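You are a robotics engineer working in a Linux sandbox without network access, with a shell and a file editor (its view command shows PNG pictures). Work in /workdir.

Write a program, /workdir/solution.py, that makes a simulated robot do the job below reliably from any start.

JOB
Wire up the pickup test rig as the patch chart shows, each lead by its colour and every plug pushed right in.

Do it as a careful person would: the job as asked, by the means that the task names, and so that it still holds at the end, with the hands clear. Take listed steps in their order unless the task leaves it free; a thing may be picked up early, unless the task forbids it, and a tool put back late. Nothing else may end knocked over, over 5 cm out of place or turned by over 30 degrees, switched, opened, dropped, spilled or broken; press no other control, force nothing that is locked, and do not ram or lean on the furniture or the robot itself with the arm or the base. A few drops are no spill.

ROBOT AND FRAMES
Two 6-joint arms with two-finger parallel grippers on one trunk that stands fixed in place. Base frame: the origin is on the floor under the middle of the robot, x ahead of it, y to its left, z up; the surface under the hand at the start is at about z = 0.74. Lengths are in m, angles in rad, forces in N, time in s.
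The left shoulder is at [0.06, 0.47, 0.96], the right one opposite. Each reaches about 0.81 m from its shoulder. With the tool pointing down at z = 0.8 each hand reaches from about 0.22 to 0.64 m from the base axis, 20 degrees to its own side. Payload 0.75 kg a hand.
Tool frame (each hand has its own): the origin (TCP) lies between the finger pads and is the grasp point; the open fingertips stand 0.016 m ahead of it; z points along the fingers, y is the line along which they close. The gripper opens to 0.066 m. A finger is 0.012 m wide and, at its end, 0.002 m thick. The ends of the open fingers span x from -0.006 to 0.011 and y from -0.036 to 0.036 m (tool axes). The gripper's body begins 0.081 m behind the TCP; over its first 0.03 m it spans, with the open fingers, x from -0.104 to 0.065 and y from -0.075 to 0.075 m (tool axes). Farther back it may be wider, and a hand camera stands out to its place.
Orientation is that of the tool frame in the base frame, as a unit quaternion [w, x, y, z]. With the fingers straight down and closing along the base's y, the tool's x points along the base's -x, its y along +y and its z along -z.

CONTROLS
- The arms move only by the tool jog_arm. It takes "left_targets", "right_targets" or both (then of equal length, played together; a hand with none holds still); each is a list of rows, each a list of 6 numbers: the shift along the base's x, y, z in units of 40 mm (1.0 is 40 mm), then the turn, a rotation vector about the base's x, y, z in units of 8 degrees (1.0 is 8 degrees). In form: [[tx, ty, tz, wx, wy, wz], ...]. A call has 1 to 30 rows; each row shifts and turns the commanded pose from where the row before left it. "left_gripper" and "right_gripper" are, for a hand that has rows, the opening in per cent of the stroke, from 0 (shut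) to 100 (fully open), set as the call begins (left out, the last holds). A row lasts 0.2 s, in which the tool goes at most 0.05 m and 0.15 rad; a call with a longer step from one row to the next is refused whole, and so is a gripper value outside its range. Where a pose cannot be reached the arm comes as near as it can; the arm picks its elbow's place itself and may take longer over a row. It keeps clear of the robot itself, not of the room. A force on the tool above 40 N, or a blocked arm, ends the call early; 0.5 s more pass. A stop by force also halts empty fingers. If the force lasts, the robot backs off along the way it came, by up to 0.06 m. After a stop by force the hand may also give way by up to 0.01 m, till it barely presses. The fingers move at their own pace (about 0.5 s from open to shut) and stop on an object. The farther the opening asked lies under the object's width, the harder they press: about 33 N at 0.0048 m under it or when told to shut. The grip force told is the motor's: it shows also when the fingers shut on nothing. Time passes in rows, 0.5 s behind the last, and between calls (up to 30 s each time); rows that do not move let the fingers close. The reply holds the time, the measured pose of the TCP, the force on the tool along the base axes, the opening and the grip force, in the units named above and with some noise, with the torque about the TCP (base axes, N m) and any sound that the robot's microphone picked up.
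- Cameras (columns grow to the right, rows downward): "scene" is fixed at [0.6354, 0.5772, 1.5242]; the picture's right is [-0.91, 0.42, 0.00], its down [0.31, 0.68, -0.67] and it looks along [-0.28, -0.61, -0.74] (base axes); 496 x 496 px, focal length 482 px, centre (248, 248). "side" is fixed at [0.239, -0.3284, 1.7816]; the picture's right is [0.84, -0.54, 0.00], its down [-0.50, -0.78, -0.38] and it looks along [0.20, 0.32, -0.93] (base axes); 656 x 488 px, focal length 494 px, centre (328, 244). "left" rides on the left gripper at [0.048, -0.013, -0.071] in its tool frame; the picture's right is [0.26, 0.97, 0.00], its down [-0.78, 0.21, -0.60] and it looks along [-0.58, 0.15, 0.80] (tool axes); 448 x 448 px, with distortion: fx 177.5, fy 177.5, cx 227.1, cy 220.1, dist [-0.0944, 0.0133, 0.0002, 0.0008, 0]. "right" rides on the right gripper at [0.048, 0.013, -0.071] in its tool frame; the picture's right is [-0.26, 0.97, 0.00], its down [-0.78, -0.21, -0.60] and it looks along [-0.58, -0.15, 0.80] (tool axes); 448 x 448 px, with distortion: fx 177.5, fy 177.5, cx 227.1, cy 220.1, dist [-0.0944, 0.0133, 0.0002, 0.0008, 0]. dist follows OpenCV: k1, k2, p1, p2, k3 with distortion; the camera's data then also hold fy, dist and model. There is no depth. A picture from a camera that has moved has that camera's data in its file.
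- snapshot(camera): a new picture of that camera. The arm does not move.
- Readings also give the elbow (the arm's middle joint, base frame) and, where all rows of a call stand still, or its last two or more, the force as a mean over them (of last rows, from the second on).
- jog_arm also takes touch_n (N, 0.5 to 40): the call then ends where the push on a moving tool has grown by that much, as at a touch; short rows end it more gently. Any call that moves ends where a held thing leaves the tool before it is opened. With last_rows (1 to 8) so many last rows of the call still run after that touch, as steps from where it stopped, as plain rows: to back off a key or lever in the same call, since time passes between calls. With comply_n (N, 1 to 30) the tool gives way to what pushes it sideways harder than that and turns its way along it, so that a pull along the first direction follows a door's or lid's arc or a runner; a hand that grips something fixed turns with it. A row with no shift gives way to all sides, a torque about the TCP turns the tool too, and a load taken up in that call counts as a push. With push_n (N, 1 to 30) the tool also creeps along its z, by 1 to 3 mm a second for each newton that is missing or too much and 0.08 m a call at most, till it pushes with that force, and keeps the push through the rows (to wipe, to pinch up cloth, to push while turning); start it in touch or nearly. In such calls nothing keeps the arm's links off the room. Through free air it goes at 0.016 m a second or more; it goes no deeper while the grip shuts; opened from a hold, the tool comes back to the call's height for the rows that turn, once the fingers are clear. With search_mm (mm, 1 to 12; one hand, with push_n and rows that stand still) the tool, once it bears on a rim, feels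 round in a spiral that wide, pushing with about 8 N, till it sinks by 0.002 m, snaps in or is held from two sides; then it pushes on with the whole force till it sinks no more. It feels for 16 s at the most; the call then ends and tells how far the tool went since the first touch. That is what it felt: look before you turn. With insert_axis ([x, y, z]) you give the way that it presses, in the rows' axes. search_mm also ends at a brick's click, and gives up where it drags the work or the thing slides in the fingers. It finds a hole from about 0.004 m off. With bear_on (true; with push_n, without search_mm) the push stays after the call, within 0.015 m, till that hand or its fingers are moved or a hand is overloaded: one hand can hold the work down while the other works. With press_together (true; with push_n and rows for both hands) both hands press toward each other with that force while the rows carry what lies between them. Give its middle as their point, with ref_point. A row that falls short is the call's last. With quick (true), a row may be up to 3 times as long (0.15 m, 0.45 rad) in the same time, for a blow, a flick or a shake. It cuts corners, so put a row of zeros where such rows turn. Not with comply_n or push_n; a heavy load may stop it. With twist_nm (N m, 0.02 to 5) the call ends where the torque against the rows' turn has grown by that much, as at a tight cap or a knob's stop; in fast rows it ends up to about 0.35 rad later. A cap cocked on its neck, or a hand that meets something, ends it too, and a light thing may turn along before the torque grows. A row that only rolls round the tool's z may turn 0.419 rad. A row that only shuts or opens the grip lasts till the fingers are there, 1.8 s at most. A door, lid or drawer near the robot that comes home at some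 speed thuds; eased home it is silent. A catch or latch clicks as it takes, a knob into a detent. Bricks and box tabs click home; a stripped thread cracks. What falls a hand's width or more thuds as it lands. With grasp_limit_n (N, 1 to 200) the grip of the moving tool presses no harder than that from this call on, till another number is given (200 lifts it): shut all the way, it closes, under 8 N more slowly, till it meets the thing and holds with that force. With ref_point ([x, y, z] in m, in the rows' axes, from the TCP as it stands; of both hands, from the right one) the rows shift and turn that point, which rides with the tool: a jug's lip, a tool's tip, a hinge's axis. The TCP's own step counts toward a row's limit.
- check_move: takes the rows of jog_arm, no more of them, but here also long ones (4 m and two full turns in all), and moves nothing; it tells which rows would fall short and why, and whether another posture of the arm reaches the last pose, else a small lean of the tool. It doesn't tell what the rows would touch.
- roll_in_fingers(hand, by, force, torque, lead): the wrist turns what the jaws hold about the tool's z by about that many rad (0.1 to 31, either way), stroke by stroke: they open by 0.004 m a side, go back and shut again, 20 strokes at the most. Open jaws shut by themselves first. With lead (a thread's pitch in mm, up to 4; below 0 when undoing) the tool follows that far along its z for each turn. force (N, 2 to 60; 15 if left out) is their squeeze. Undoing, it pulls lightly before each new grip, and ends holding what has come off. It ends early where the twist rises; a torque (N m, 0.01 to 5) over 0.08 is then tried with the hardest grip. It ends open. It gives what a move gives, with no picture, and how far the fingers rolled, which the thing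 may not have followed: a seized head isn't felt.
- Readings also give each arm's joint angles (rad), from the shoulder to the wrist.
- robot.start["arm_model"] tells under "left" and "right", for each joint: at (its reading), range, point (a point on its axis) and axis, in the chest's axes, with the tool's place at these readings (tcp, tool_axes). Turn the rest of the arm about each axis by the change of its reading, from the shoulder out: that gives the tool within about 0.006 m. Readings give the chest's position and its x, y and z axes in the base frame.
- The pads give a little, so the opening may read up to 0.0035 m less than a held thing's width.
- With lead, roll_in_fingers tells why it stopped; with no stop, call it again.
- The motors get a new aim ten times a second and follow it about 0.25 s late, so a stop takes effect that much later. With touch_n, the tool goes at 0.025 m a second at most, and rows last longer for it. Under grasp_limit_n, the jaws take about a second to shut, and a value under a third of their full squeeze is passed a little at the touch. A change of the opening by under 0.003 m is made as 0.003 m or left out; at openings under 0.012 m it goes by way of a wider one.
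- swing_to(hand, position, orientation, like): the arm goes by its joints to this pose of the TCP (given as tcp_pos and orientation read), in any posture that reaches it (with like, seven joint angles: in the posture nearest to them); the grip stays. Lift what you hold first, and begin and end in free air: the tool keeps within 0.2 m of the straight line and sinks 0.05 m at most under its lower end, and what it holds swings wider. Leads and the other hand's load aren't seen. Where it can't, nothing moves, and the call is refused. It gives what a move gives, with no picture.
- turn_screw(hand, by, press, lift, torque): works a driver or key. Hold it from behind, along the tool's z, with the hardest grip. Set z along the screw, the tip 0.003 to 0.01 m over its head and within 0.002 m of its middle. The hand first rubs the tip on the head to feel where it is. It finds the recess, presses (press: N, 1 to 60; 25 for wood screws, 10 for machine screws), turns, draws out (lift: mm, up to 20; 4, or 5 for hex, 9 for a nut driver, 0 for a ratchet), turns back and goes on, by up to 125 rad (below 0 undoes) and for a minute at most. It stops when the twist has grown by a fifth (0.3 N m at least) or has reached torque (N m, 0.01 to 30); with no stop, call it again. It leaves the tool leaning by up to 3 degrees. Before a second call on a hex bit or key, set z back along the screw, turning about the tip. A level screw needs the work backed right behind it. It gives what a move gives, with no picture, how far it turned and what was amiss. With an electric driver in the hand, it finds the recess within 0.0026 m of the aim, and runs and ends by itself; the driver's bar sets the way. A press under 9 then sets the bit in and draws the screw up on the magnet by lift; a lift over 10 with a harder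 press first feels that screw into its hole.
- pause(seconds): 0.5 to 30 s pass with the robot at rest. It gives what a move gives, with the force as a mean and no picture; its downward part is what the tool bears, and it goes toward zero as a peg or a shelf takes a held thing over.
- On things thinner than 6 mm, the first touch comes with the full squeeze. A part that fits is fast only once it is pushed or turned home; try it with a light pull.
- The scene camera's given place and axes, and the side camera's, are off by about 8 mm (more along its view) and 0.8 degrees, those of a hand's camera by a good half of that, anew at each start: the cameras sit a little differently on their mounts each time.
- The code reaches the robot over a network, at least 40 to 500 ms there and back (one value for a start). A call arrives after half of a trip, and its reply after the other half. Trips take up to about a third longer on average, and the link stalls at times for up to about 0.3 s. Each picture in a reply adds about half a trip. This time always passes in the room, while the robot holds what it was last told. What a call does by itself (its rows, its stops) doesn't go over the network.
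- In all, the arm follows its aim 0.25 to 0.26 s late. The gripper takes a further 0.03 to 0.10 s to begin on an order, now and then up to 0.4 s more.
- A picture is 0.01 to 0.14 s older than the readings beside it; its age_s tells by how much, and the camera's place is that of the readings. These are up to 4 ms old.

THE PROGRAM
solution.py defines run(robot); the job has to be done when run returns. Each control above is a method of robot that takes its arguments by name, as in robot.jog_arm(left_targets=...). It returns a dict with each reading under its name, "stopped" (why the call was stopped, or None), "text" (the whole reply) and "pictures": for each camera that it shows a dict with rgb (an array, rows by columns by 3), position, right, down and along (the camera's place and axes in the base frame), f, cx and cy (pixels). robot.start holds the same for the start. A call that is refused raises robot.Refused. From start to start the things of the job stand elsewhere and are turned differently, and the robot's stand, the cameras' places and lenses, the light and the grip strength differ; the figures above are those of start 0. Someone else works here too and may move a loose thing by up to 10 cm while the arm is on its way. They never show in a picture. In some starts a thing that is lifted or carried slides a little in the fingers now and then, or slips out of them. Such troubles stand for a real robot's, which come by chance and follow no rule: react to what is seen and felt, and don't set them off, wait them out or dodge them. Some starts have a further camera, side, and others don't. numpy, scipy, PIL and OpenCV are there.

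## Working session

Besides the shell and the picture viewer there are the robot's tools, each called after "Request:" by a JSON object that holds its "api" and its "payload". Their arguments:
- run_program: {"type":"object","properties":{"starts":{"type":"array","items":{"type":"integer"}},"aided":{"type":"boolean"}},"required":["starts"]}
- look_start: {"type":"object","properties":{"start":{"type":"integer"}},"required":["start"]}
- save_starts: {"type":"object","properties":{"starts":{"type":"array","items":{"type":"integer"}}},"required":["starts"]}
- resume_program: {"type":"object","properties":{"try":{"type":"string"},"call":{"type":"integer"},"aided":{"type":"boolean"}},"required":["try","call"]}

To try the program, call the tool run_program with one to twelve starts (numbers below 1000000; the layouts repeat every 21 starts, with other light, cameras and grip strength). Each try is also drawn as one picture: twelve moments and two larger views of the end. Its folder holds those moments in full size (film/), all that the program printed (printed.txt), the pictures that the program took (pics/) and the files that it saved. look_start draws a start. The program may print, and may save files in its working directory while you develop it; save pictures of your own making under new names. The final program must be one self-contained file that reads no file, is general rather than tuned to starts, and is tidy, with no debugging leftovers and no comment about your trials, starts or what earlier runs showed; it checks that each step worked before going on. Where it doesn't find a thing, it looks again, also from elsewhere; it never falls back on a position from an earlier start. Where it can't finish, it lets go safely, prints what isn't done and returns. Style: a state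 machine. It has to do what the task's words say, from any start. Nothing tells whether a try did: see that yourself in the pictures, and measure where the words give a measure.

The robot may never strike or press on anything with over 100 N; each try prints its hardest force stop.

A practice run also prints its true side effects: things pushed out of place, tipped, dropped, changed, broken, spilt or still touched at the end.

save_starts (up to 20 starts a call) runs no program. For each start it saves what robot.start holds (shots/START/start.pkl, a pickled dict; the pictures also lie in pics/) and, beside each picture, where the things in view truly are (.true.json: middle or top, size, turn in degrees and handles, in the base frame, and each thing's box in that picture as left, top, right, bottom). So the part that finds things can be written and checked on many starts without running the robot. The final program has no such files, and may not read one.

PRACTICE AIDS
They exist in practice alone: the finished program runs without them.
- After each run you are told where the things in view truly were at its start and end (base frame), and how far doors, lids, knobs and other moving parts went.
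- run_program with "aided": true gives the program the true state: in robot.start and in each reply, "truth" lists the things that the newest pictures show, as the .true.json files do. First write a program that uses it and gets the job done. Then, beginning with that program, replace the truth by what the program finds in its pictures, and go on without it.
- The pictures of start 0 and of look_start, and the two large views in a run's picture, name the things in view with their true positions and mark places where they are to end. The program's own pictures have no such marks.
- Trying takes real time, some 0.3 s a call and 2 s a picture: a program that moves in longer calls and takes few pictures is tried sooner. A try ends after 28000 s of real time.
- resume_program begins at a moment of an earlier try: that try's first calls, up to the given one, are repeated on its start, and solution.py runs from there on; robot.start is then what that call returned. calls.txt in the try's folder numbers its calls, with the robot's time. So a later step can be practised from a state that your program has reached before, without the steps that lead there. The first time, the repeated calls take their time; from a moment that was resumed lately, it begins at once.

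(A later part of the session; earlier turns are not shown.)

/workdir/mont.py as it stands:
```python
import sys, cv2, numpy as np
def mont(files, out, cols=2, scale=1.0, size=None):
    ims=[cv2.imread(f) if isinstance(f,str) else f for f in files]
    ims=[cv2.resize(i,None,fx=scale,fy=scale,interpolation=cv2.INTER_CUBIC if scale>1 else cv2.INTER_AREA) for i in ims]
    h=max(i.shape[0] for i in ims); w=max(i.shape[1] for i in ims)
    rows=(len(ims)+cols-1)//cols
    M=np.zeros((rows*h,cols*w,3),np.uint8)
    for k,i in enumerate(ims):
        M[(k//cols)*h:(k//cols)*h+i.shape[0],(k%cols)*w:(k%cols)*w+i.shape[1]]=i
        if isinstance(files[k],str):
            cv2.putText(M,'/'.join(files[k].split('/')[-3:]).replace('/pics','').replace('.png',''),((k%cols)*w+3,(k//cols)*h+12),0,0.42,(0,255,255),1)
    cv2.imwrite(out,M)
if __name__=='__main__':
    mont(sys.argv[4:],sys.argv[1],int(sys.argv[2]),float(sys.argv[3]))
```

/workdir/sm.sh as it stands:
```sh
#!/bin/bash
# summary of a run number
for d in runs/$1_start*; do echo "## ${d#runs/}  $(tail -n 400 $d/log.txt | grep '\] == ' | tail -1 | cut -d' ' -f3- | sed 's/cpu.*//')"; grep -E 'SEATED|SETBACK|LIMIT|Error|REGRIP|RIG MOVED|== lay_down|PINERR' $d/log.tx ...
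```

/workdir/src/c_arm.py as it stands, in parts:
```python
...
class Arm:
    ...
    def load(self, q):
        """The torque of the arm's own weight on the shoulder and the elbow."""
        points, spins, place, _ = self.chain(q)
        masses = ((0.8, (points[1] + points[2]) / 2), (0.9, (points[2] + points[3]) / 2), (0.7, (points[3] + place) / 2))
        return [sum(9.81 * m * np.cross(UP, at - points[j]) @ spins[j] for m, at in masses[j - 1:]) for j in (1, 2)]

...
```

Request:
{"api": "run_program", "payload": {"starts": [0,1,4,5,8,9]}}

```text
start 0: the program ran to its end; ended at 243 s after 125 calls; force stops 0; side effects: none; picture: runs/025_start0/film.png
truly, at the start (base frame, m): red patch lead middle [0.343, 0.244, 0.743]; red plug middle [0.291, 0.176, 0.746], turned 67.0 degrees; red plug middle [0.328, 0.16, 0.746], turned 66.0 degrees; white patch lead middle [0.425, -0.431, 0.743]; white plug middle [0.394, -0.352, 0.746], turned 98.0 degrees; white plug middle [0.433, -0.346, 0.746], turned 98.0 degrees; blue patch lead middle [0.405, 0.277, 0.743]; blue plug middle [0.372, 0.197, 0.746], turned 82.0 degrees; blue plug middle [0.412, 0.191, 0.746], turned 81.0 degrees; green patch lead middle [0.535, -0.442, 0.743]; green plug middle [0.503, -0.363, 0.746], turned 98.0 degrees; green plug middle [0.543, -0.356, 0.746], turned 99.0 degrees; yellow patch lead middle [0.567, 0.285, 0.743]; yellow plug middle [0.56, 0.2, 0.746], turned 99.0 degrees; yellow plug middle [0.6, 0.206, 0.746], turned 98.0 degrees; purple patch lead middle [0.674, -0.419, 0.743]
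truly, at the end (base frame, m): red patch lead middle [0.513, 0.126, 0.796]; red plug middle [0.422, 0.136, 0.748], turned -72.0 degrees; red plug middle [0.49, 0.08, 0.792], turned 10.0 degrees; white patch lead middle [0.425, -0.431, 0.743]; white plug middle [0.394, -0.352, 0.746], turned 98.0 degrees; white plug middle [0.433, -0.346, 0.746], turned 98.0 degrees; blue patch lead middle [0.406, 0.277, 0.743]; blue plug middle [0.373, 0.197, 0.746], turned 20.0 degrees; blue plug middle [0.412, 0.191, 0.746], turned 99.0 degrees; green patch lead middle [0.535, -0.442, 0.743]; green plug middle [0.503, -0.363, 0.746], turned 98.0 degrees; green plug middle [0.543, -0.356, 0.746], turned 99.0 degrees; yellow patch lead middle [0.567, 0.285, 0.743]; yellow plug middle [0.56, 0.2, 0.746], turned 99.0 degrees; yellow plug middle [0.6, 0.206, 0.746], turned 98.0 degrees; purple patch lead middle [0.674, -0.419, 0.743]

start 1: the program ran to its end; ended at 239 s after 136 calls; force stops 0; side effects: none; picture: runs/025_start1/film.png
truly, at the start (base frame, m): red patch lead middle [0.421, 0.286, 0.743]; red plug middle [0.423, 0.2, 0.746], turned 106.0 degrees; red plug middle [0.461, 0.211, 0.746], turned 105.0 degrees; white patch lead middle [0.354, -0.271, 0.743]; white plug middle [0.301, -0.205, 0.746], turned 116.0 degrees; white plug middle [0.337, -0.188, 0.746], turned 116.0 degrees; blue patch lead middle [0.515, 0.325, 0.743]; blue plug middle [0.496, 0.241, 0.746], turned 92.0 degrees; blue plug middle [0.536, 0.241, 0.746], turned 91.0 degrees; green patch lead middle [0.482, -0.402, 0.743]; green plug middle [0.489, -0.316, 0.746], turned 72.0 degrees; green plug middle [0.527, -0.329, 0.746], turned 73.0 degrees; yellow patch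 lead middle [0.643, 0.283, 0.743]; yellow plug middle [0.584, 0.22, 0.746], turned 60.0 degrees; yellow plug middle [0.619, 0.201, 0.746], turned 60.0 degrees; purple patch lead middle [0.664, -0.421, 0.743]
truly, at the end (base frame, m): red patch lead middle [0.589, 0.112, 0.796]; red plug middle [0.501, 0.139, 0.748], turned -83.0 degrees; red plug middle [0.56, 0.07, 0.792], turned -5.0 degrees; white patch lead middle [0.354, -0.271, 0.743]; white plug middle [0.301, -0.205, 0.746], turned 116.0 degrees; white plug middle [0.337, -0.188, 0.746], turned 116.0 degrees; blue patch lead middle [0.516, 0.325, 0.743]; blue plug middle [0.497, 0.24, 0.746], turned 3.0 degrees; blue plug middle [0.536, 0.241, 0.746], turned 122.0 degrees; green patch lead middle [0.482, -0.402, 0.743]; green plug middle [0.489, -0.316, 0.746], turned 72.0 degrees; green plug middle [0.527, -0.329, 0.746], turned 73.0 degrees; yellow patch lead middle [0.643, 0.283, 0.743]; yellow plug middle [0.584, 0.22, 0.746], turned 60.0 degrees; yellow plug middle [0.619, 0.201, 0.746], turned 60.0 degrees; purple patch lead middle [0.664, -0.421, 0.743]

start 4: the program ran to its end; ended at 303 s after 168 calls; force stops 0; side effects: none; picture: runs/025_start4/film.png
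truly, at the start (base frame, m): red patch lead middle [0.3, 0.239, 0.743]; red plug middle [0.3, 0.153, 0.746], turned 104.0 degrees; red plug middle [0.339, 0.163, 0.746], turned 104.0 degrees; white patch lead middle [0.367, -0.307, 0.743]; white plug middle [0.299, -0.254, 0.746], turned 129.0 degrees; white plug middle [0.33, -0.229, 0.746], turned 129.0 degrees; blue patch lead middle [0.505, 0.273, 0.743]; blue plug middle [0.508, 0.187, 0.746], turned 105.0 degrees; blue plug middle [0.546, 0.198, 0.746], turned 105.0 degrees; green plug middle [0.506, -0.335, 0.746], turned 85.0 degrees; green plug middle [0.546, -0.338, 0.746], turned 86.0 degrees; yellow patch lead middle [0.701, 0.264, 0.743]; yellow plug middle [0.666, 0.186, 0.746], turned 79.0 degrees; yellow plug middle [0.705, 0.178, 0.746], turned 79.0 degrees; purple patch lead middle [0.603, -0.403, 0.743]; purple plug middle [0.583, -0.32, 0.746], turned 90.0 degrees
truly, at the end (base frame, m): red patch lead middle [0.534, 0.129, 0.79]; red plug middle [0.43, 0.145, 0.747], turned -83.0 degrees; red plug middle [0.542, 0.069, 0.792], turned 48.0 degrees; white patch lead middle [0.367, -0.307, 0.743]; white plug middle [0.299, -0.254, 0.746], turned 129.0 degrees; white plug middle [0.33, -0.229, 0.746], turned 129.0 degrees; blue patch lead middle [0.505, 0.273, 0.743]; blue plug middle [0.508, 0.187, 0.746], turned 105.0 degrees; blue plug middle [0.546, 0.198, 0.746], turned 105.0 degrees; green patch lead middle [0.519, -0.419, 0.743]; green plug middle [0.506, -0.335, 0.746], turned 85.0 degrees; green plug middle [0.546, -0.338, 0.746], turned 86.0 degrees; yellow patch lead middle [0.701, 0.264, 0.743]; yellow plug middle [0.666, 0.186, 0.746], turned 79.0 degrees; yellow plug middle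 [0.705, 0.178, 0.746], turned 79.0 degrees; purple patch lead middle [0.603, -0.403, 0.743]

start 5: the program ran to its end; ended at 563 s after 299 calls; force stops 0; side effects: red patch a is still touched; picture: runs/025_start5/film.png
truly, at the start (base frame, m): red patch lead middle [0.319, 0.24, 0.743]; red plug middle [0.34, 0.156, 0.746], turned 118.0 degrees; red plug middle [0.375, 0.175, 0.746], turned 117.0 degrees; white patch lead middle [0.335, -0.333, 0.743]; white plug middle [0.309, -0.252, 0.746], turned 94.0 degrees; white plug middle [0.349, -0.249, 0.746], turned 95.0 degrees; blue patch lead middle [0.509, 0.272, 0.743]; blue plug middle [0.491, 0.188, 0.746], turned 92.0 degrees; blue plug middle [0.531, 0.189, 0.746], turned 92.0 degrees; green patch lead middle [0.493, -0.447, 0.743]; green plug middle [0.508, -0.363, 0.746], turned 67.0 degrees; green plug middle [0.545, -0.379, 0.746], turned 67.0 degrees; yellow patch lead middle [0.622, 0.244, 0.743]; yellow plug middle [0.589, 0.165, 0.746], turned 80.0 degrees; yellow plug middle [0.628, 0.158, 0.746], turned 80.0 degrees; purple patch lead middle [0.584, -0.432, 0.743]
truly, at the end (base frame, m): red patch lead middle [0.476, 0.013, 0.853]; red plug middle [0.465, 0.065, 0.812], turned -7.0 degrees; red plug middle [0.527, 0.035, 0.792], turned -2.0 degrees; white patch lead middle [0.335, -0.333, 0.743]; white plug middle [0.309, -0.252, 0.746], turned 94.0 degrees; white plug middle [0.349, -0.249, 0.746], turned 95.0 degrees; blue patch lead middle [0.509, 0.272, 0.743]; blue plug middle [0.491, 0.188, 0.746], turned 92.0 degrees; blue plug middle [0.531, 0.189, 0.746], turned 92.0 degrees; green patch lead middle [0.493, -0.447, 0.743]; green plug middle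 [0.508, -0.363, 0.746], turned 67.0 degrees; green plug middle [0.545, -0.379, 0.746], turned 67.0 degrees; yellow patch lead middle [0.622, 0.244, 0.743]; yellow plug middle [0.589, 0.165, 0.746], turned 80.0 degrees; yellow plug middle [0.628, 0.158, 0.746], turned 80.0 degrees; purple patch lead middle [0.584, -0.432, 0.743]

start 8: the program ran to its end; ended at 494 s after 319 calls; force stops 2, the hardest at 40 N; side effects: red patch a is still touched; picture: runs/025_start8/film.png
truly, at the start (base frame, m): red patch lead middle [0.423, 0.331, 0.743]; red plug middle [0.405, 0.247, 0.746], turned 92.0 degrees; red plug middle [0.445, 0.248, 0.746], turned 92.0 degrees; white patch lead middle [0.348, -0.408, 0.743]; white plug middle [0.353, -0.323, 0.746], turned 74.0 degrees; white plug middle [0.391, -0.334, 0.746], turned 74.0 degrees; blue patch lead middle [0.534, 0.315, 0.743]; blue plug middle [0.49, 0.241, 0.746], turned 73.0 degrees; blue plug middle [0.528, 0.229, 0.746], turned 72.0 degrees; green patch lead middle [0.51, -0.434, 0.743]; green plug middle [0.494, -0.35, 0.746], turned 87.0 degrees; green plug middle [0.534, -0.352, 0.746], turned 87.0 degrees; yellow patch lead middle [0.634, 0.303, 0.743]; yellow plug middle [0.589, 0.23, 0.746], turned 71.0 degrees; yellow plug middle [0.627, 0.217, 0.746], turned 71.0 degrees; purple patch lead middle [0.642, -0.38, 0.743]
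truly, at the end (base frame, m): red patch lead middle [0.526, 0.093, 0.86]; red plug middle [0.484, 0.115, 0.796], turned -6.0 degrees; red plug middle [0.54, 0.078, 0.792], turned 130.0 degrees; white patch lead middle [0.348, -0.408, 0.743]; white plug middle [0.353, -0.323, 0.746], turned 74.0 degrees; white plug middle [0.391, -0.334, 0.746], turned 74.0 degrees; blue patch lead middle [0.535, 0.315, 0.743]; blue plug middle [0.49, 0.241, 0.746], turned 153.0 degrees; blue plug middle [0.528, 0.229, 0.746], turned 68.0 degrees; green patch lead middle [0.51, -0.434, 0.743]; green plug middle [0.494, -0.35, 0.746], turned 87.0 degrees; green plug middle [0.534, -0.352, 0.746], turned 87.0 degrees; yellow patch lead middle [0.634, 0.303, 0.743]; yellow plug middle [0.589, 0.23, 0.746], turned 71.0 degrees; yellow plug middle [0.627, 0.217, 0.746], turned 71.0 degrees; purple patch lead middle [0.642, -0.38, 0.743]

start 9: the program ran to its end; ended at 245 s after 124 calls; force stops 0; side effects: none; picture: runs/025_start9/film.png
truly, at the start (base frame, m): red patch lead middle [0.408, 0.204, 0.743]; red plug middle [0.352, 0.139, 0.746], turned 63.0 degrees; red plug middle [0.388, 0.121, 0.746], turned 63.0 degrees; white patch lead middle [0.353, -0.371, 0.743]; white plug middle [0.311, -0.296, 0.746], turned 105.0 degrees; white plug middle [0.35, -0.285, 0.746], turned 106.0 degrees; blue patch lead middle [0.489, 0.268, 0.743]; blue plug middle [0.504, 0.183, 0.746], turned 114.0 degrees; blue plug middle [0.541, 0.199, 0.746], turned 114.0 degrees; green patch lead middle [0.542, -0.415, 0.743]; green plug middle [0.492, -0.346, 0.746], turned 112.0 degrees; green plug middle [0.529, -0.33, 0.746], turned 113.0 degrees; yellow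 patch lead middle [0.587, 0.274, 0.743]; yellow plug middle [0.604, 0.19, 0.746], turned 114.0 degrees; yellow plug middle [0.64, 0.206, 0.746], turned 114.0 degrees; purple patch lead middle [0.611, -0.416, 0.743]
truly, at the end (base frame, m): red patch lead middle [0.594, 0.112, 0.801]; red plug middle [0.511, 0.142, 0.748], turned -78.0 degrees; red plug middle [0.559, 0.072, 0.793], turned -8.0 degrees; white patch lead middle [0.353, -0.371, 0.743]; white plug middle [0.311, -0.296, 0.746], turned 105.0 degrees; white plug middle [0.35, -0.285, 0.746], turned 106.0 degrees; blue patch lead middle [0.49, 0.268, 0.743]; blue plug middle [0.505, 0.183, 0.746], turned 41.0 degrees; blue plug middle [0.541, 0.199, 0.746], turned 121.0 degrees; green patch lead middle [0.542, -0.415, 0.743]; green plug middle [0.492, -0.346, 0.746], turned 112.0 degrees; green plug middle [0.529, -0.33, 0.746], turned 113.0 degrees; yellow patch lead middle [0.587, 0.274, 0.743]; yellow plug middle [0.604, 0.19, 0.746], turned 114.0 degrees; yellow plug middle [0.64, 0.206, 0.746], turned 114.0 degrees; purple patch lead middle [0.611, -0.416, 0.743]
```

```bash
cd /workdir; ./sm.sh 025
```

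```text
## 025_start0  recover red SWITCH 1 left t 242.2 real 290 
[72] pinl(-0.6,0.1)x 1 [88] OK:NECK# 1 [97] !found no way to take the plug [103] !found no way to take the plug [109] !found no way to take the plug [117] !found no way to take the plug [125] !found no way to take the plug 
## 025_start1  recover red SWITCH 1 left t 239.1 real 324 
[79] pinl(3.5,0.1)x 1 [97] OK:NECK# 1 [104] !found no way to take the plug [112] !found no way to take the plug [120] !found no way to take the plug [128] !found no way to take the plug [136] !found no way to take the plug 
## 025_start4  recover red SWITCH 1 left t 303.1 real 413 
[87] pinl(-0.6,0.5)x 1 [100] !stopped in row 11 (left hand): the held thing left th [131] pinl(-0.4,-0.1)x 1 [143] OK:NECK# 2 [150] !found no way to take the plug [156] !found no way to take the plug [162] !found no way to take the plug [168] !found no way to take the plug 
## 025_start5  feel red SWITCH 1 left t 559.5 real 839 
[71] pinl(-0.2,0.5)x 1 [83] OK:NECK# 1 [125] pinl(-2.1,0.1)x 3 [136] !stopped in row 10 (left hand): the held thing left th [177] pinl(-4.1,-0.2)x 3 [193] REGRIP 0.0 [193] !the plug slipped out of the fingers [219] pinl(-2.5,0.3)x 1 [239] REGRIP 0.0 [239] !the plug slipped out of the fingers [266] pinl(2.9,0.1)x 2 [277] !stopped in row 12 (left hand): the held thing left th [299] REAL TIME LIMIT 
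## 025_start8  push red SWITCH 1 left t 489.1 real 832 
[76] pinl(-2.8,0.2)x 1 [89] !FORCE [133] pinl(-2.6,-0.1)x 3 [148] !stopped in row 11 (left hand): the held thing left th [180] pinl(-0.1,0.4)x 1 [191] !FORCE [221] pinl(0.,-0.4)x 1 [237] OK:NECK# 4 [314] pinl(3.2,0.5)x 12 [319] REAL TIME LIMIT 
## 025_start9  recover red SWITCH 1 left t 244.2 real 296 
[69] pinl(-0.2,0.3)x 1 [85] OK:NECK# 1 [92] !found no way to take the plug [100] !found no way to take the plug [108] !found no way to take the plug [116] !found no way to take the plug [124] !found no way to take the plug 
```

```bash
cd /workdir && f(){ grep -E '\] (push|peck|hole|held|way |SEATED|SETB)' runs/025_start$1/log.txt | sed 's/  */ /g; s/\[ /[/g' | cut -c1-150; }; f 0 | head -16; echo; f 1 | head -20; echo; f 4 | head -18; echo; f 8 | head -17; echo; f 5 | sed -n 22,42p
```

```text
[58] held [0.1 -0. 13.4] 42.0 0.82 shift [1.1 -0.2 -0. ]
[59] way 0.0 yaw 0 [1. 0.76 1.38 -1.04 0.92 1.81]
[65] hole True [0.1 0. -0.2] plug 0.88 [-0. 0. -0.] 0.0108
[68] peck [0. 0. 0.] 1 miss [-0.4 -0.5 -0.9] at [0.7 -0.2 -1. ]
[70] push 4 0 0 at [-0.5 0.1 -3.5] rot [0. 0.3 0.3] [-3. 10. 6.] 0 dhole [0. -0.1 0.3] drot [0. -0.1 -0. ]
[72] push 6 0 0 at [-0.6 0.1 -4.7] rot [-0.2 0.1 0.5] [2. -3. 6.] 0 dhole [-0.5 -0.3 0.1] drot [-0. -0. 0.]
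[72] PINERR left [-0.6 0.1 0. ] learnt [0. 0. 0.] pecks 1
[74] push 8 0 0 at [-0.8 0.5 -7.5] rot [-0.2 0.3 0.3] [3. -3. 6.] 0 dhole [-0.3 -0.3 0.5] drot [0. -0.1 -0. ]
[76] push 9 0 0 at [-0.6 0.4 -8.5] rot [-0.3 0.3 0.3] [2. -3. 9.] 0 dhole [-0.2 -0.3 0.3] drot [0. -0.1 0. ]
[78] push 10 0 0 at [-0.6 0.3 -9. ] rot [-0.3 -0.1 0.2] [4. -7. 10.] 0 dhole [-0.2 -0.3 0.2] drot [0. -0. -0.]
[80] push 14 0 0 at [-0.6 0.4 -9.8] rot [-0.2 -0.1 -0.1] [5. -2. 14.] 0 dhole [-0.1 -0.3 0.5] drot [-0. -0.1 -0. ]
[82] push 18 0 0 at [-1.3 0.5 -10.3] rot [-0.2 0.1 -0. ] [5. -4. 19.] 0 dhole [-0.3 -0.2 0.2] drot [0. -0. -0.]
[84] push 19 3 0 at [-2.6 0.4 -14.5] rot [-0.3 0.7 -0.1] [9. -8. 17.] 1 dhole [-0.2 -0.1 0.3] drot [0. -0.1 -0. ]
[86] push 19 0 0 at [-2.6 0.3 -14.4] rot [-0.4 0.7 -0.1] [8. -4. 17.] 1 dhole [-0.2 -0.1 0.3] drot [0. -0.1 -0. ]
[88] push 2 0 0 at [-2.5 0.6 -14.2] rot [0.5 -0.5 -0.5] [1. 4. -2.] 1 dhole [-0.4 0.2 0.5] drot [0. -0.1 0. ]
[88] SEATED NECK attempt 1

[59] held [1.2 0. 13.4] 42.1 0.83 shift [0.1 0.4 0. ]
[60] way 0.0 yaw 0 [0.84 0.83 1.26 -1.02 0.63 1.47]
[66] hole True [0.1 -1.6 -0.1] plug 0.84 [0.8 0.4 0. ] 0.0106
[73] peck [0. 0. 0.] 5 miss [-0. -0.2 -0.4] at [1.2 -0. -1.3]
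[75] push 4 0 0 at [1.3 -0.1 -3.2] rot [0.2 0.1 -0. ] [-13. 10. 10.] 0 dhole [0.1 -0.2 0.1] drot [-0. 0.1 -0.1]
[77] push 6 0 0 at [1.8 -0.2 -3.7] rot [0.1 0.1 0.2] [-12. 9. 12.] 0 dhole [0.3 0. 0.4] drot [0. 0.1 -0.1]
[79] push 7 1.5 0 at [3.5 0.1 -4.2] rot [-0.3 -0.2 0.2] [-2. -1. 12.] 0 dhole [0.3 0. 0.2] drot [-0. 0.1 -0.1]
[79] PINERR left [3.5 0.1 0. ] learnt [0. 0. 0.] pecks 1
[81] push 8 0 0 at [3.6 0. -4.3] rot [-0.2 0.2 0. ] [-10. 7. 14.] 0 dhole [0.3 -0.1 0.3] drot [-0. 0. -0.1]
[83] push 12 0 0 at [3.8 -0. -4.4] rot [-0.2 0.1 0. ] [-3. -0. 18.] 0 dhole [0.4 -0. 0.2] drot [0.1 0.1 -0.2]
[85] push 12 3 0 at [4. -0.1 -4.9] rot [0. 0.2 0.2] [-13. 8. 20.] 0 dhole [0.4 0.1 0. ] drot [0. 0.1 -0.2]
[87] push 12 6 0 at [2.3 -0.4 -8.2] rot [0.1 0.1 -0.1] [-2. -1. 19.] 0 dhole [0.4 -0. -0.1] drot [0. 0.1 -0.2]
[89] push 13 0 0 at [2.3 -0.3 -8.2] rot [-0.1 -0.1 0.1] [-1. -2. 20.] 0 dhole [0.3 -0.1 0.2] drot [0. 0.1 -0.1]
[91] push 17 0 0 at [2.2 0.1 -8.2] rot [0.1 0. -0. ] [-4. 3. 23.] 0 dhole [0.2 0.1 0.3] drot [0.1 0. -0.1]
[93] push 18 3 0 at [-1.4 -0.4 -15.3] rot [-0.5 0.9 0.2] [-8. 6. 21.] 1 dhole [0.2 -0. 0.1] drot [0. 0. -0.1]
[95] push 18 0 0 at [-0.6 -0.4 -15.5] rot [-0.5 -0.2 0.4] [1. -3. 21.] 1 dhole [0.1 0.1 0.4] drot [0.1 0. -0.1]
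[97] push 2 0 0 at [-0.3 -0.4 -15.9] rot [0.4 -0.4 -0.6] [-8. 2. 4.] 1 dhole [0. -0.4 -0.1] drot [-0.1 0.1 -0.1]
[97] SEATED NECK attempt 1
[104] SETBACK red found no way to take the plug
[112] SETBACK red found no way to take the plug

[71] held [0.2 -0. 13.9] 41.8 0.86 shift [0.8 0.2 -0. ]
[72] way 0.03 yaw 0 [0.86 0.79 1.36 -1.09 0.61 1.56]
[78] hole True [-0.4 -1.4 -0.3] plug 0.88 [1.1 0.2 0. ] 0.0108
[81] peck [0. 0. 0.] 1 miss [0.5 -0.7 1.1] at [1.1 0.2 -1.3]
[83] push 4 0 0 at [1. 0.1 -2.4] rot [0.2 -0.3 0.1] [-1. 1. 5.] 0 dhole [0.1 0.2 0.2] drot [-0.2 0.2 -0.1]
[85] push 6 0 0 at [0.9 0.3 -3.6] rot [0.1 -0.2 0. ] [5. -4. 6.] 0 dhole [0.1 0.4 0.1] drot [-0.1 0.2 -0.1]
[87] push 7 1.5 0 at [-0.6 0.5 -7.3] rot [-0.2 0.4 0.1] [2. -1. 8.] 0 dhole [-0.1 0.3 0. ] drot [-0.1 0.2 -0.1]
[87] PINERR left [-0.6 0.5 0. ] learnt [0. 0. 0.] pecks 1
[89] push 8 0 0 at [-0.5 0.3 -7.4] rot [-0.3 -0. 0.4] [1. -1. 11.] 0 dhole [0.1 0.2 0. ] drot [-0.1 0.2 -0.1]
[91] push 12 0 0 at [-0.4 0.2 -7.9] rot [-0.1 -0.2 -0.1] [8. -6. 14.] 0 dhole [0.2 0.6 -0.1] drot [-0.1 0.2 -0.1]
[93] push 16 0 0 at [-1. 0.3 -8.1] rot [-0.2 0.2 -0.1] [7. -3. 16.] 0 dhole [-0. 0.4 0.1] drot [0.1 0.2 -0.3]
[95] push 17 3 0 at [-1.7 0.4 -8.8] rot [-0.3 0.3 0.1] [6. -4. 18.] 0 dhole [-0.1 0.3 0.2] drot [-0.1 0.1 -0.1]
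[97] push 18 6 0 at [-4. 0.4 -12.5] rot [-0.3 0.2 0.4] [9. -8. 18.] 0 dhole [0. 0.3 0.1] drot [-0.1 0.1 -0.1]
[99] push 19 0 0 at [-4.1 0.6 -12.5] rot [-0.2 0.1 0.1] [13. -11. 20.] 0 dhole [-0.3 0.3 0.1] drot [-0.1 0.2 -0.1]
[100] SETBACK red stopped in row 11 (left hand): the held thing left the tool; the commanded pose is now the measured one
[115] held [1.7 -0. 13.5] 41.9 0.9 shift [0.5 -0.4 -0. ]
[116] way 0.11 yaw 7 [0.89 0.84 1.26 -1.03 0.76 1.59]
[122] hole True [-0.4 -0.9 -0.1] plug 0.87 [-0.6 0.3 0. ] 0.0102

[58] held [1.7 0. 13.1] 41.9 0.8 shift [1. -0.7 0. ]
[59] way 0.08 yaw 7 [0.86 0.77 1.39 -1.1 0.63 1.59]
[65] hole True [-0.1 -1. -0. ] plug 0.88 [-0. 0.2 -0. ] 0.011
[70] peck [0. 0. 0.] 3 miss [-0.3 -0.5 -0.8] at [0.1 0.9 -1.3]
[72] push 4 0 0 at [-0. 0.8 -1.5] rot [-0.3 -0.3 -0. ] [-3. 2. 5.] 0 dhole [0.3 -0. -0.1] drot [-0.1 0.1 -0.1]
[74] push 6 0 0 at [-1. 0.5 -2.7] rot [-0.3 -0. -0. ] [2. -3. 5.] 0 dhole [0.2 -0. -0. ] drot [-0.1 0.1 -0.1]
[76] push 7 1.5 0 at [-2.8 0.2 -5.5] rot [-0.3 0.2 -0. ] [3. -4. 6.] 0 dhole [-0.1 -0.2 0. ] drot [-0.1 0.1 -0.1]
[76] PINERR left [-2.8 0.2 0. ] learnt [0. 0. 0.] pecks 1
[78] push 8 0 0 at [-3. 0.4 -6.7] rot [-0.4 0. 0.2] [8. -7. 6.] 0 dhole [-0. 0. 0.] drot [-0.1 0.1 -0. ]
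[80] push 9 0 0 at [-3.2 0.5 -7.5] rot [-0.2 0. 0.1] [4. -0. 8.] 0 dhole [-0. 0. -0.1] drot [-0.1 0.1 -0. ]
[82] push 13 0 0 at [-3.1 0.5 -7.6] rot [-0.2 -0. 0. ] [12. -10. 13.] 0 dhole [0.1 -0.1 -0.3] drot [-0.1 0.1 -0. ]
[84] push 17 0 0 at [-3.5 0.6 -7.8] rot [-0.1 0. -0. ] [6. -4. 17.] 0 dhole [0.4 0.1 -0.2] drot [-0.1 0.1 -0. ]
[86] push 18 3 0 at [-6.6 0.5 -10.3] rot [0. 0.4 -0.1] [10. -7. 16.] 0 dhole [0.2 0.2 -0. ] drot [-0.1 0.1 -0. ]
[88] push 19 0 0 at [-6.5 0.6 -10.2] rot [-0.3 0.1 0.2] [18. -16. 16.] 0 dhole [0.1 0.2 0.2] drot [-0.2 0.1 -0. ]
[89] SETBACK red stopped in row 10 (left hand): the force on the tool passed its limit at 40 N (the readings are from after the stop); the commanded p
[105] held [1.2 0. 15.2] 41.9 0.92 shift [0.6 0.3 -0. ]
[106] way 0.2 yaw 7 [0.86 0.76 1.4 -1.11 0.63 1.6 ]

[119] peck [-1.7 -0. 0. ] 8 miss [0.3 -0.1 1.4] at [-0.6 -0.6 -1.1]
[121] push 4 0 0 at [-0.5 0.3 -2.1] rot [-0.1 -0.3 0.4] [-4. 8. 6.] 1 dhole [0.2 -0. 0.1] drot [-0.2 -0. -0.2]
[123] push 6 0 0 at [-0.6 0.1 -3.2] rot [-0.2 -0.1 0.4] [1. 1. 5.] 1 dhole [0.1 0.1 -0.1] drot [-0.1 -0. -0.2]
[125] push 7 1.5 0 at [-2.1 0.1 -7.4] rot [-0.1 0.4 -0. ] [1. -2. 6.] 1 dhole [0.2 0. -0. ] drot [-0.1 -0. -0.2]
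[125] PINERR left [-2.1 0.1 0. ] learnt [0.1 -0.2 0. ] pecks 3
[127] push 8 0 0 at [-1.9 0.2 -8. ] rot [-0.3 -0.1 -0. ] [2. -2. 9.] 1 dhole [0.2 -0. -0.1] drot [-0.2 0.1 -0.2]
[129] push 12 0 0 at [-2.2 0.6 -8.5] rot [0. 0. -0.2] [2. 1. 13.] 1 dhole [0.5 0.2 -0. ] drot [-0.1 -0. -0.2]
[131] push 16 0 0 at [-2.5 0.6 -8.6] rot [-0.4 0.2 0.2] [4. -3. 17.] 1 dhole [0.3 0.2 -0.1] drot [-0.2 -0. -0.2]
[133] push 17 3 0 at [-3.5 0.2 -10.1] rot [-0.5 0.4 0.1] [4. -1. 18.] 1 dhole [0.2 0.1 -0.2] drot [-0.1 0. -0.2]
[135] push 18 0 0 at [-3.5 0.4 -10.1] rot [-0.4 0.3 0.1] [8. -7. 18.] 1 dhole [0.2 0.1 -0.2] drot [-0.1 -0. -0.2]
[136] SETBACK red stopped in row 10 (left hand): the held thing left the tool; the commanded pose is now the measured one
[151] held [-0.2 0. 14.8] 42.1 0.92 shift [-0.2 0.2 -0. ]
[152] way 0.09 yaw 0 [1.01 0.68 1.56 -1.16 0.72 1.81]
[154] hole True [-0. -0.3 -0. ] plug 0.87 [0.8 0.6 0. ] 0.0102
[159] peck [0. 0. 0.] 3 miss [-0.3 0. -1. ] at [0.4 0. -1.3]
[161] push 4 0 0 at [0. 0.4 -1.3] rot [-0. -0.1 0.1] [-0. 4. 6.] 1 dhole [0.2 -0. 0. ] drot [-0.1 -0.1 -0.2]
[163] push 6 0 0 at [0. 0.3 -1.4] rot [-0.4 -0.1 0.5] [3. -2. 8.] 1 dhole [-0. 0. -0.] drot [-0.2 -0. -0.1]
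[165] push 7 1.5 0 at [-1.9 -0. -3.9] rot [-0.3 0.3 0.3] [3. -4. 6.] 1 dhole [-0. -0.1 0. ] drot [-0.2 -0. -0.1]
[167] peck [1.7 -0. 0. ] 4 miss [0.1 0.3 0.4] at [3. -0.8 -0.6]
[169] push 4 0 0 at [3. -0.9 -0.6] rot [0.1 -0.5 0.2] [1. -0. 7.] 1 dhole [-0. -0.2 -0.1] drot [-0.2 -0. -0.1]
[171] peck [-1.7 0. 0. ] 5 miss [0.5 0.2 0.1] at [-2.2 -0. -2.8]
```

```bash
cd /workdir && python mont.py t.png 4 0.8 $(for s in 0 1 4 5; do ls runs/025_start$s/views/*scene*.png | head -3;  ls runs/025_start$s/views/*red_close.png | head -1; done)
```

```text
(no output)
```

View /workdir/t.png

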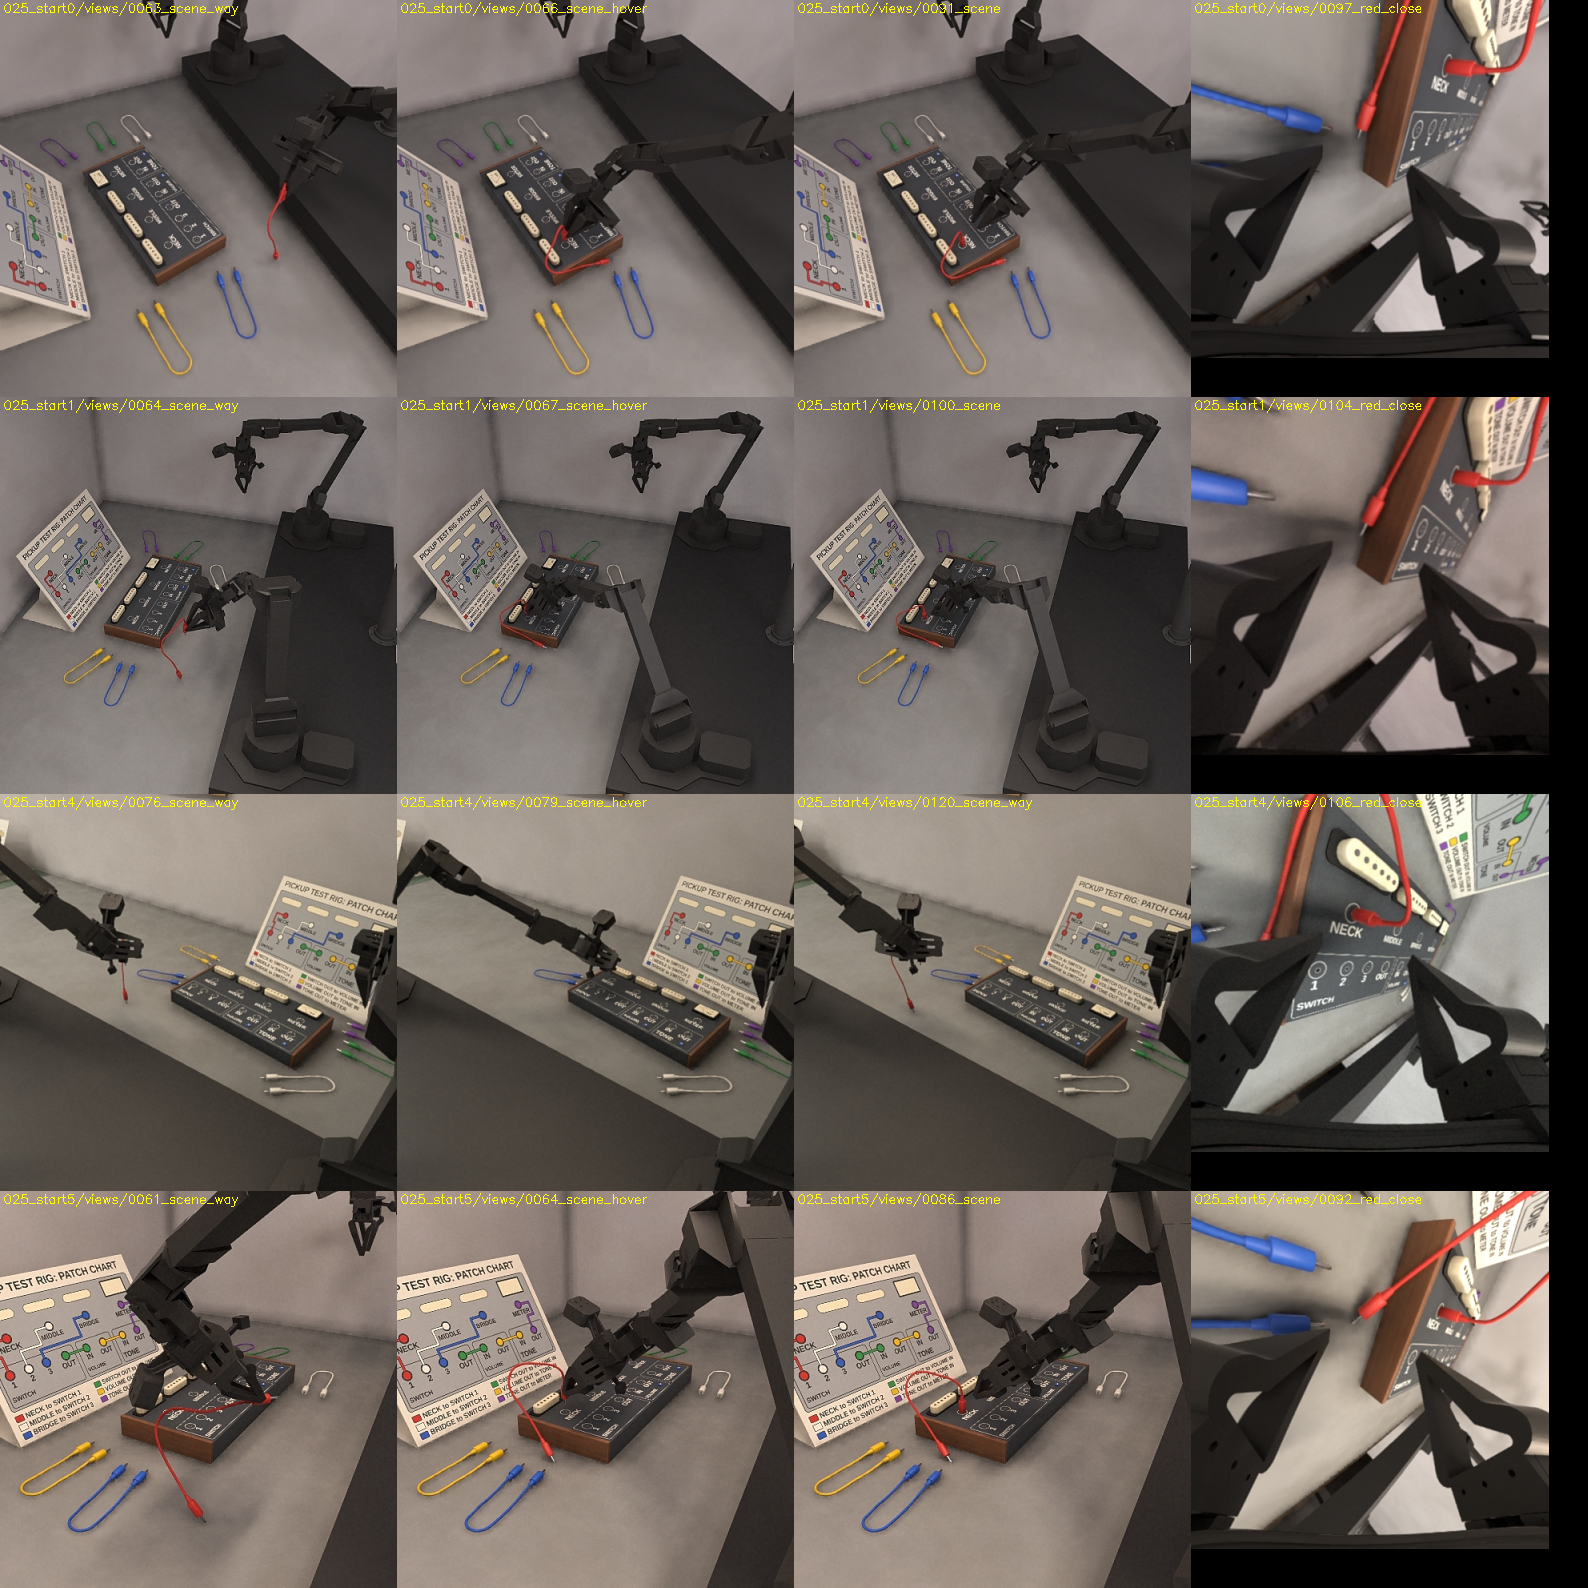

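```bash
cd /workdir && ls shots/0/pics shots/0; python - <<'E'
import json,glob
f=glob.glob('/workdir/shots/0/**/*left*.true.json',recursive=True)[0]
d=json.load(open(f));print(len(d));print(json.dumps(d)[:1500])
E
for s in 0 1 4 5 8; do grep -E '\] push' runs/024_start$s/log.txt | sed 's/  */ /g; s/\[ /[/g' | awk '{print $3,$6,$7,$8,$NF}' | head -16 | tr '\n' '|'; echo; done; ls runs/025_start8/ck runs/025_start4/ck runs/025_start1/ck
```

```text
shots/0:
pics
start.pkl

shots/0/pics:
000_left.json
000_left.png
000_left.true.json
000_right.json
000_right.png
000_right.true.json
000_scene.json
000_scene.png
000_scene.true.json
000_side.json
000_side.png
000_side.true.json
2
{"time_s": 0.0, "things": [{"name": "red patch lead", "centre": [0.343, 0.244, 0.743], "corners": [[0.3, 0.197, 0.746], [0.337, 0.181, 0.746], [0.377, 0.279, 0.742], [0.35, 0.291, 0.742]], "top_z": 0.746, "box": [248, 136, 293, 184]}, {"name": "red plug", "centre": [0.291, 0.176, 0.746], "size": [0.012, 0.012, 0.048], "yaw": 67.0, "tilt": 90, "foot_top_z": [0.74, 0.752], "box": [246, 118, 265, 137]}, {"name": "red plug", "centre": [0.328, 0.16, 0.746], "size": [0.012, 0.012, 0.048], "yaw": 66.0, "tilt": 90, "foot_top_z": [0.74, 0.752], "box": [232, 134, 249, 153]}, {"name": "white patch lead", "centre": [0.425, -0.431, 0.743], "corners": [[0.397, -0.375, 0.746], [0.414, -0.479, 0.742], [0.446, -0.472, 0.742], [0.437, -0.369, 0.746]], "top_z": 0.746}, {"name": "white plug", "centre": [0.394, -0.352, 0.746], "size": [0.012, 0.012, 0.048], "yaw": 98.0, "tilt": 90, "foot_top_z": [0.74, 0.752]}, {"name": "white plug", "centre": [0.433, -0.346, 0.746], "size": [0.012, 0.012, 0.048], "yaw": 98.0, "tilt": 90, "foot_top_z": [0.74, 0.752], "box": [-4, 119, 3, 125]}, {"name": "blue patch lead", "centre": [0.405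, 0.277, 0.743], "corners": [[0.376, 0.22, 0.746], [0.416, 0.214, 0.746], [0.427, 0.323, 0.742], [0.398, 0.327, 0.742]], "top_z": 0.746, "box": [249, 175, 296, 208]}, {"name": "blue plug", "centre": [0.372, 0.197, 0.746], "size": [0.012, 0.012, 0.048], "yaw": 82.0, "tilt": 90, "foot_top_z": [0.74, 0.752], "box": [240, 164, 259, 177]}, {"name": "blue plug", "centre": [0.412, 0.191,
4 [-1. 0.2 -2.5] 0|6 [-1.4 0.5 -3.6] 0|8 [-1.5 0.3 -4.9] 0|7 [-2.1 0.8 -7.4] 0|7.5 [-1.9 0.8 -8. 0|11.0 [-1.8 0.8 -8.7] 0|14.5 [-2. 0.9 -9. 0|18.0 [-2.1 0.6 -9.9] 0|18.5 [-2.1 0.7 -10.1] 0|18.5 [-3. 0.7 -12.6] 0|19.0 [-3.2 1. -14.5] 1|20.0 [-3.3 0.9 -14.6] 1|6.333333333333333 [-1.8 0.4 -14.9] 1|
4 [-0.8 -0.8 0.2] 0|4 [1.5 0.1 -3.4] 0|6 [1.6 0.1 -4.5] 0|7 [1.2 0.1 -7.2] 0|7.5 [1.4 -0. -7.4] 0|11.0 [1.5 -0.2 -7.7] 0|14.5 [1.5 -0.1 -7.7] 0|18.0 [0.7 0.1 -8.6] 0|18.5 [0.4 0. -9.3] 0|18.5 [-1.8 0.2 -14.2] 1|19.5 [-1.6 0. -14.4] 1|6.166666666666667 [0. -0.2 -14.9] 1|
4 [0.4 -0.2 -4.6] 0|7 [0.2 -0. -8.2] 0|7.5 [0.2 -0.1 -9. 0|8.0 [0.3 -0.2 -9.4] 0|11.5 [0.4 -0. -10. 0|15.0 [-0.8 0.2 -14.4] 1|16.0 [-0.7 0.1 -14.5] 1|5.0 [0.3 -0. -14.6] 1|4 [0.9 -0.3 -1.4] 1|6 [1. -0.3 -1.4] 1|4 [1.9 0.3 -1.2] 1|4 [-1.1 -0. -1.5] 1|4 [0.4 2.4 -1.5] 1|4 [0.5 -1.5 -1.5] 1|4 [4.2 -0.2 -1.5] 1|4 [-2.6 -0.1 -1.7] 1|
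4 [-0.6 0.4 -3.8] 0|6 [-0.8 0.5 -5.6] 0|7 [-1.3 0.7 -7.8] 0|7.5 [-1.1 0.4 -8.9] 0|8.0 [-1. 0.3 -9.1] 0|11.5 [-1.3 0.6 -10.2] 0|12.0 [-1.2 0.5 -10.3] 0|15.5 [-1.3 0.5 -10.7] 0|19.0 [-1.4 0.4 -10.7] 0|19.0 [-2.9 0.5 -12.6] 0|19.5 [-2.9 0.6 -13.3] 0|19.5 [-1. -0.1 -15.9] 1|20.5 [-0.8 -0. -15.9] 1|6.5 [-0.2 0.2 -16.1] 1|
4 [-0.4 0.2 -1.8] 0|6 [-1. 0.4 -1.7] 0|8 [-1.2 0.3 -1.9] 0|4 [2.5 -0.5 -0.9] 0|4 [-1.4 -0.6 -4.8] 0|6 [-2. -0.6 -5.4] 0|7 [-2.1 -0.5 -6.8] 0|7.5 [-2.2 -0.3 -7.8] 0|8.0 [-2.1 -0.4 -8.3] 0|11.5 [-2.2 -0.3 -8.2] 0|15.0 [-2.3 -0.5 -8.3] 0|18.5 [-2.6 -0.6 -8.6] 0|18.5 [-3.3 -0.6 -8.8] 0|18.5 [-2. -0.7 -9.4] 0|18.5 [-4. -0.4 -11.4] 0|19.0 [-4.6 -0.3 -15.7] 1|
runs/025_start1/ck:
100.pkl
106.pkl
114.pkl
122.pkl
130.pkl
35.pkl
37.pkl
46.pkl
60.pkl
65.pkl

runs/025_start4/ck:
102.pkl
116.pkl
121.pkl
146.pkl
152.pkl
158.pkl
164.pkl
35.pkl
37.pkl
46.pkl
72.pkl
77.pkl

runs/025_start8/ck:
106.pkl
111.pkl
150.pkl
166.pkl
171.pkl
193.pkl
208.pkl
213.pkl
240.pkl
252.pkl
253.pkl
35.pkl
37.pkl
46.pkl
59.pkl
64.pkl
91.pkl
```

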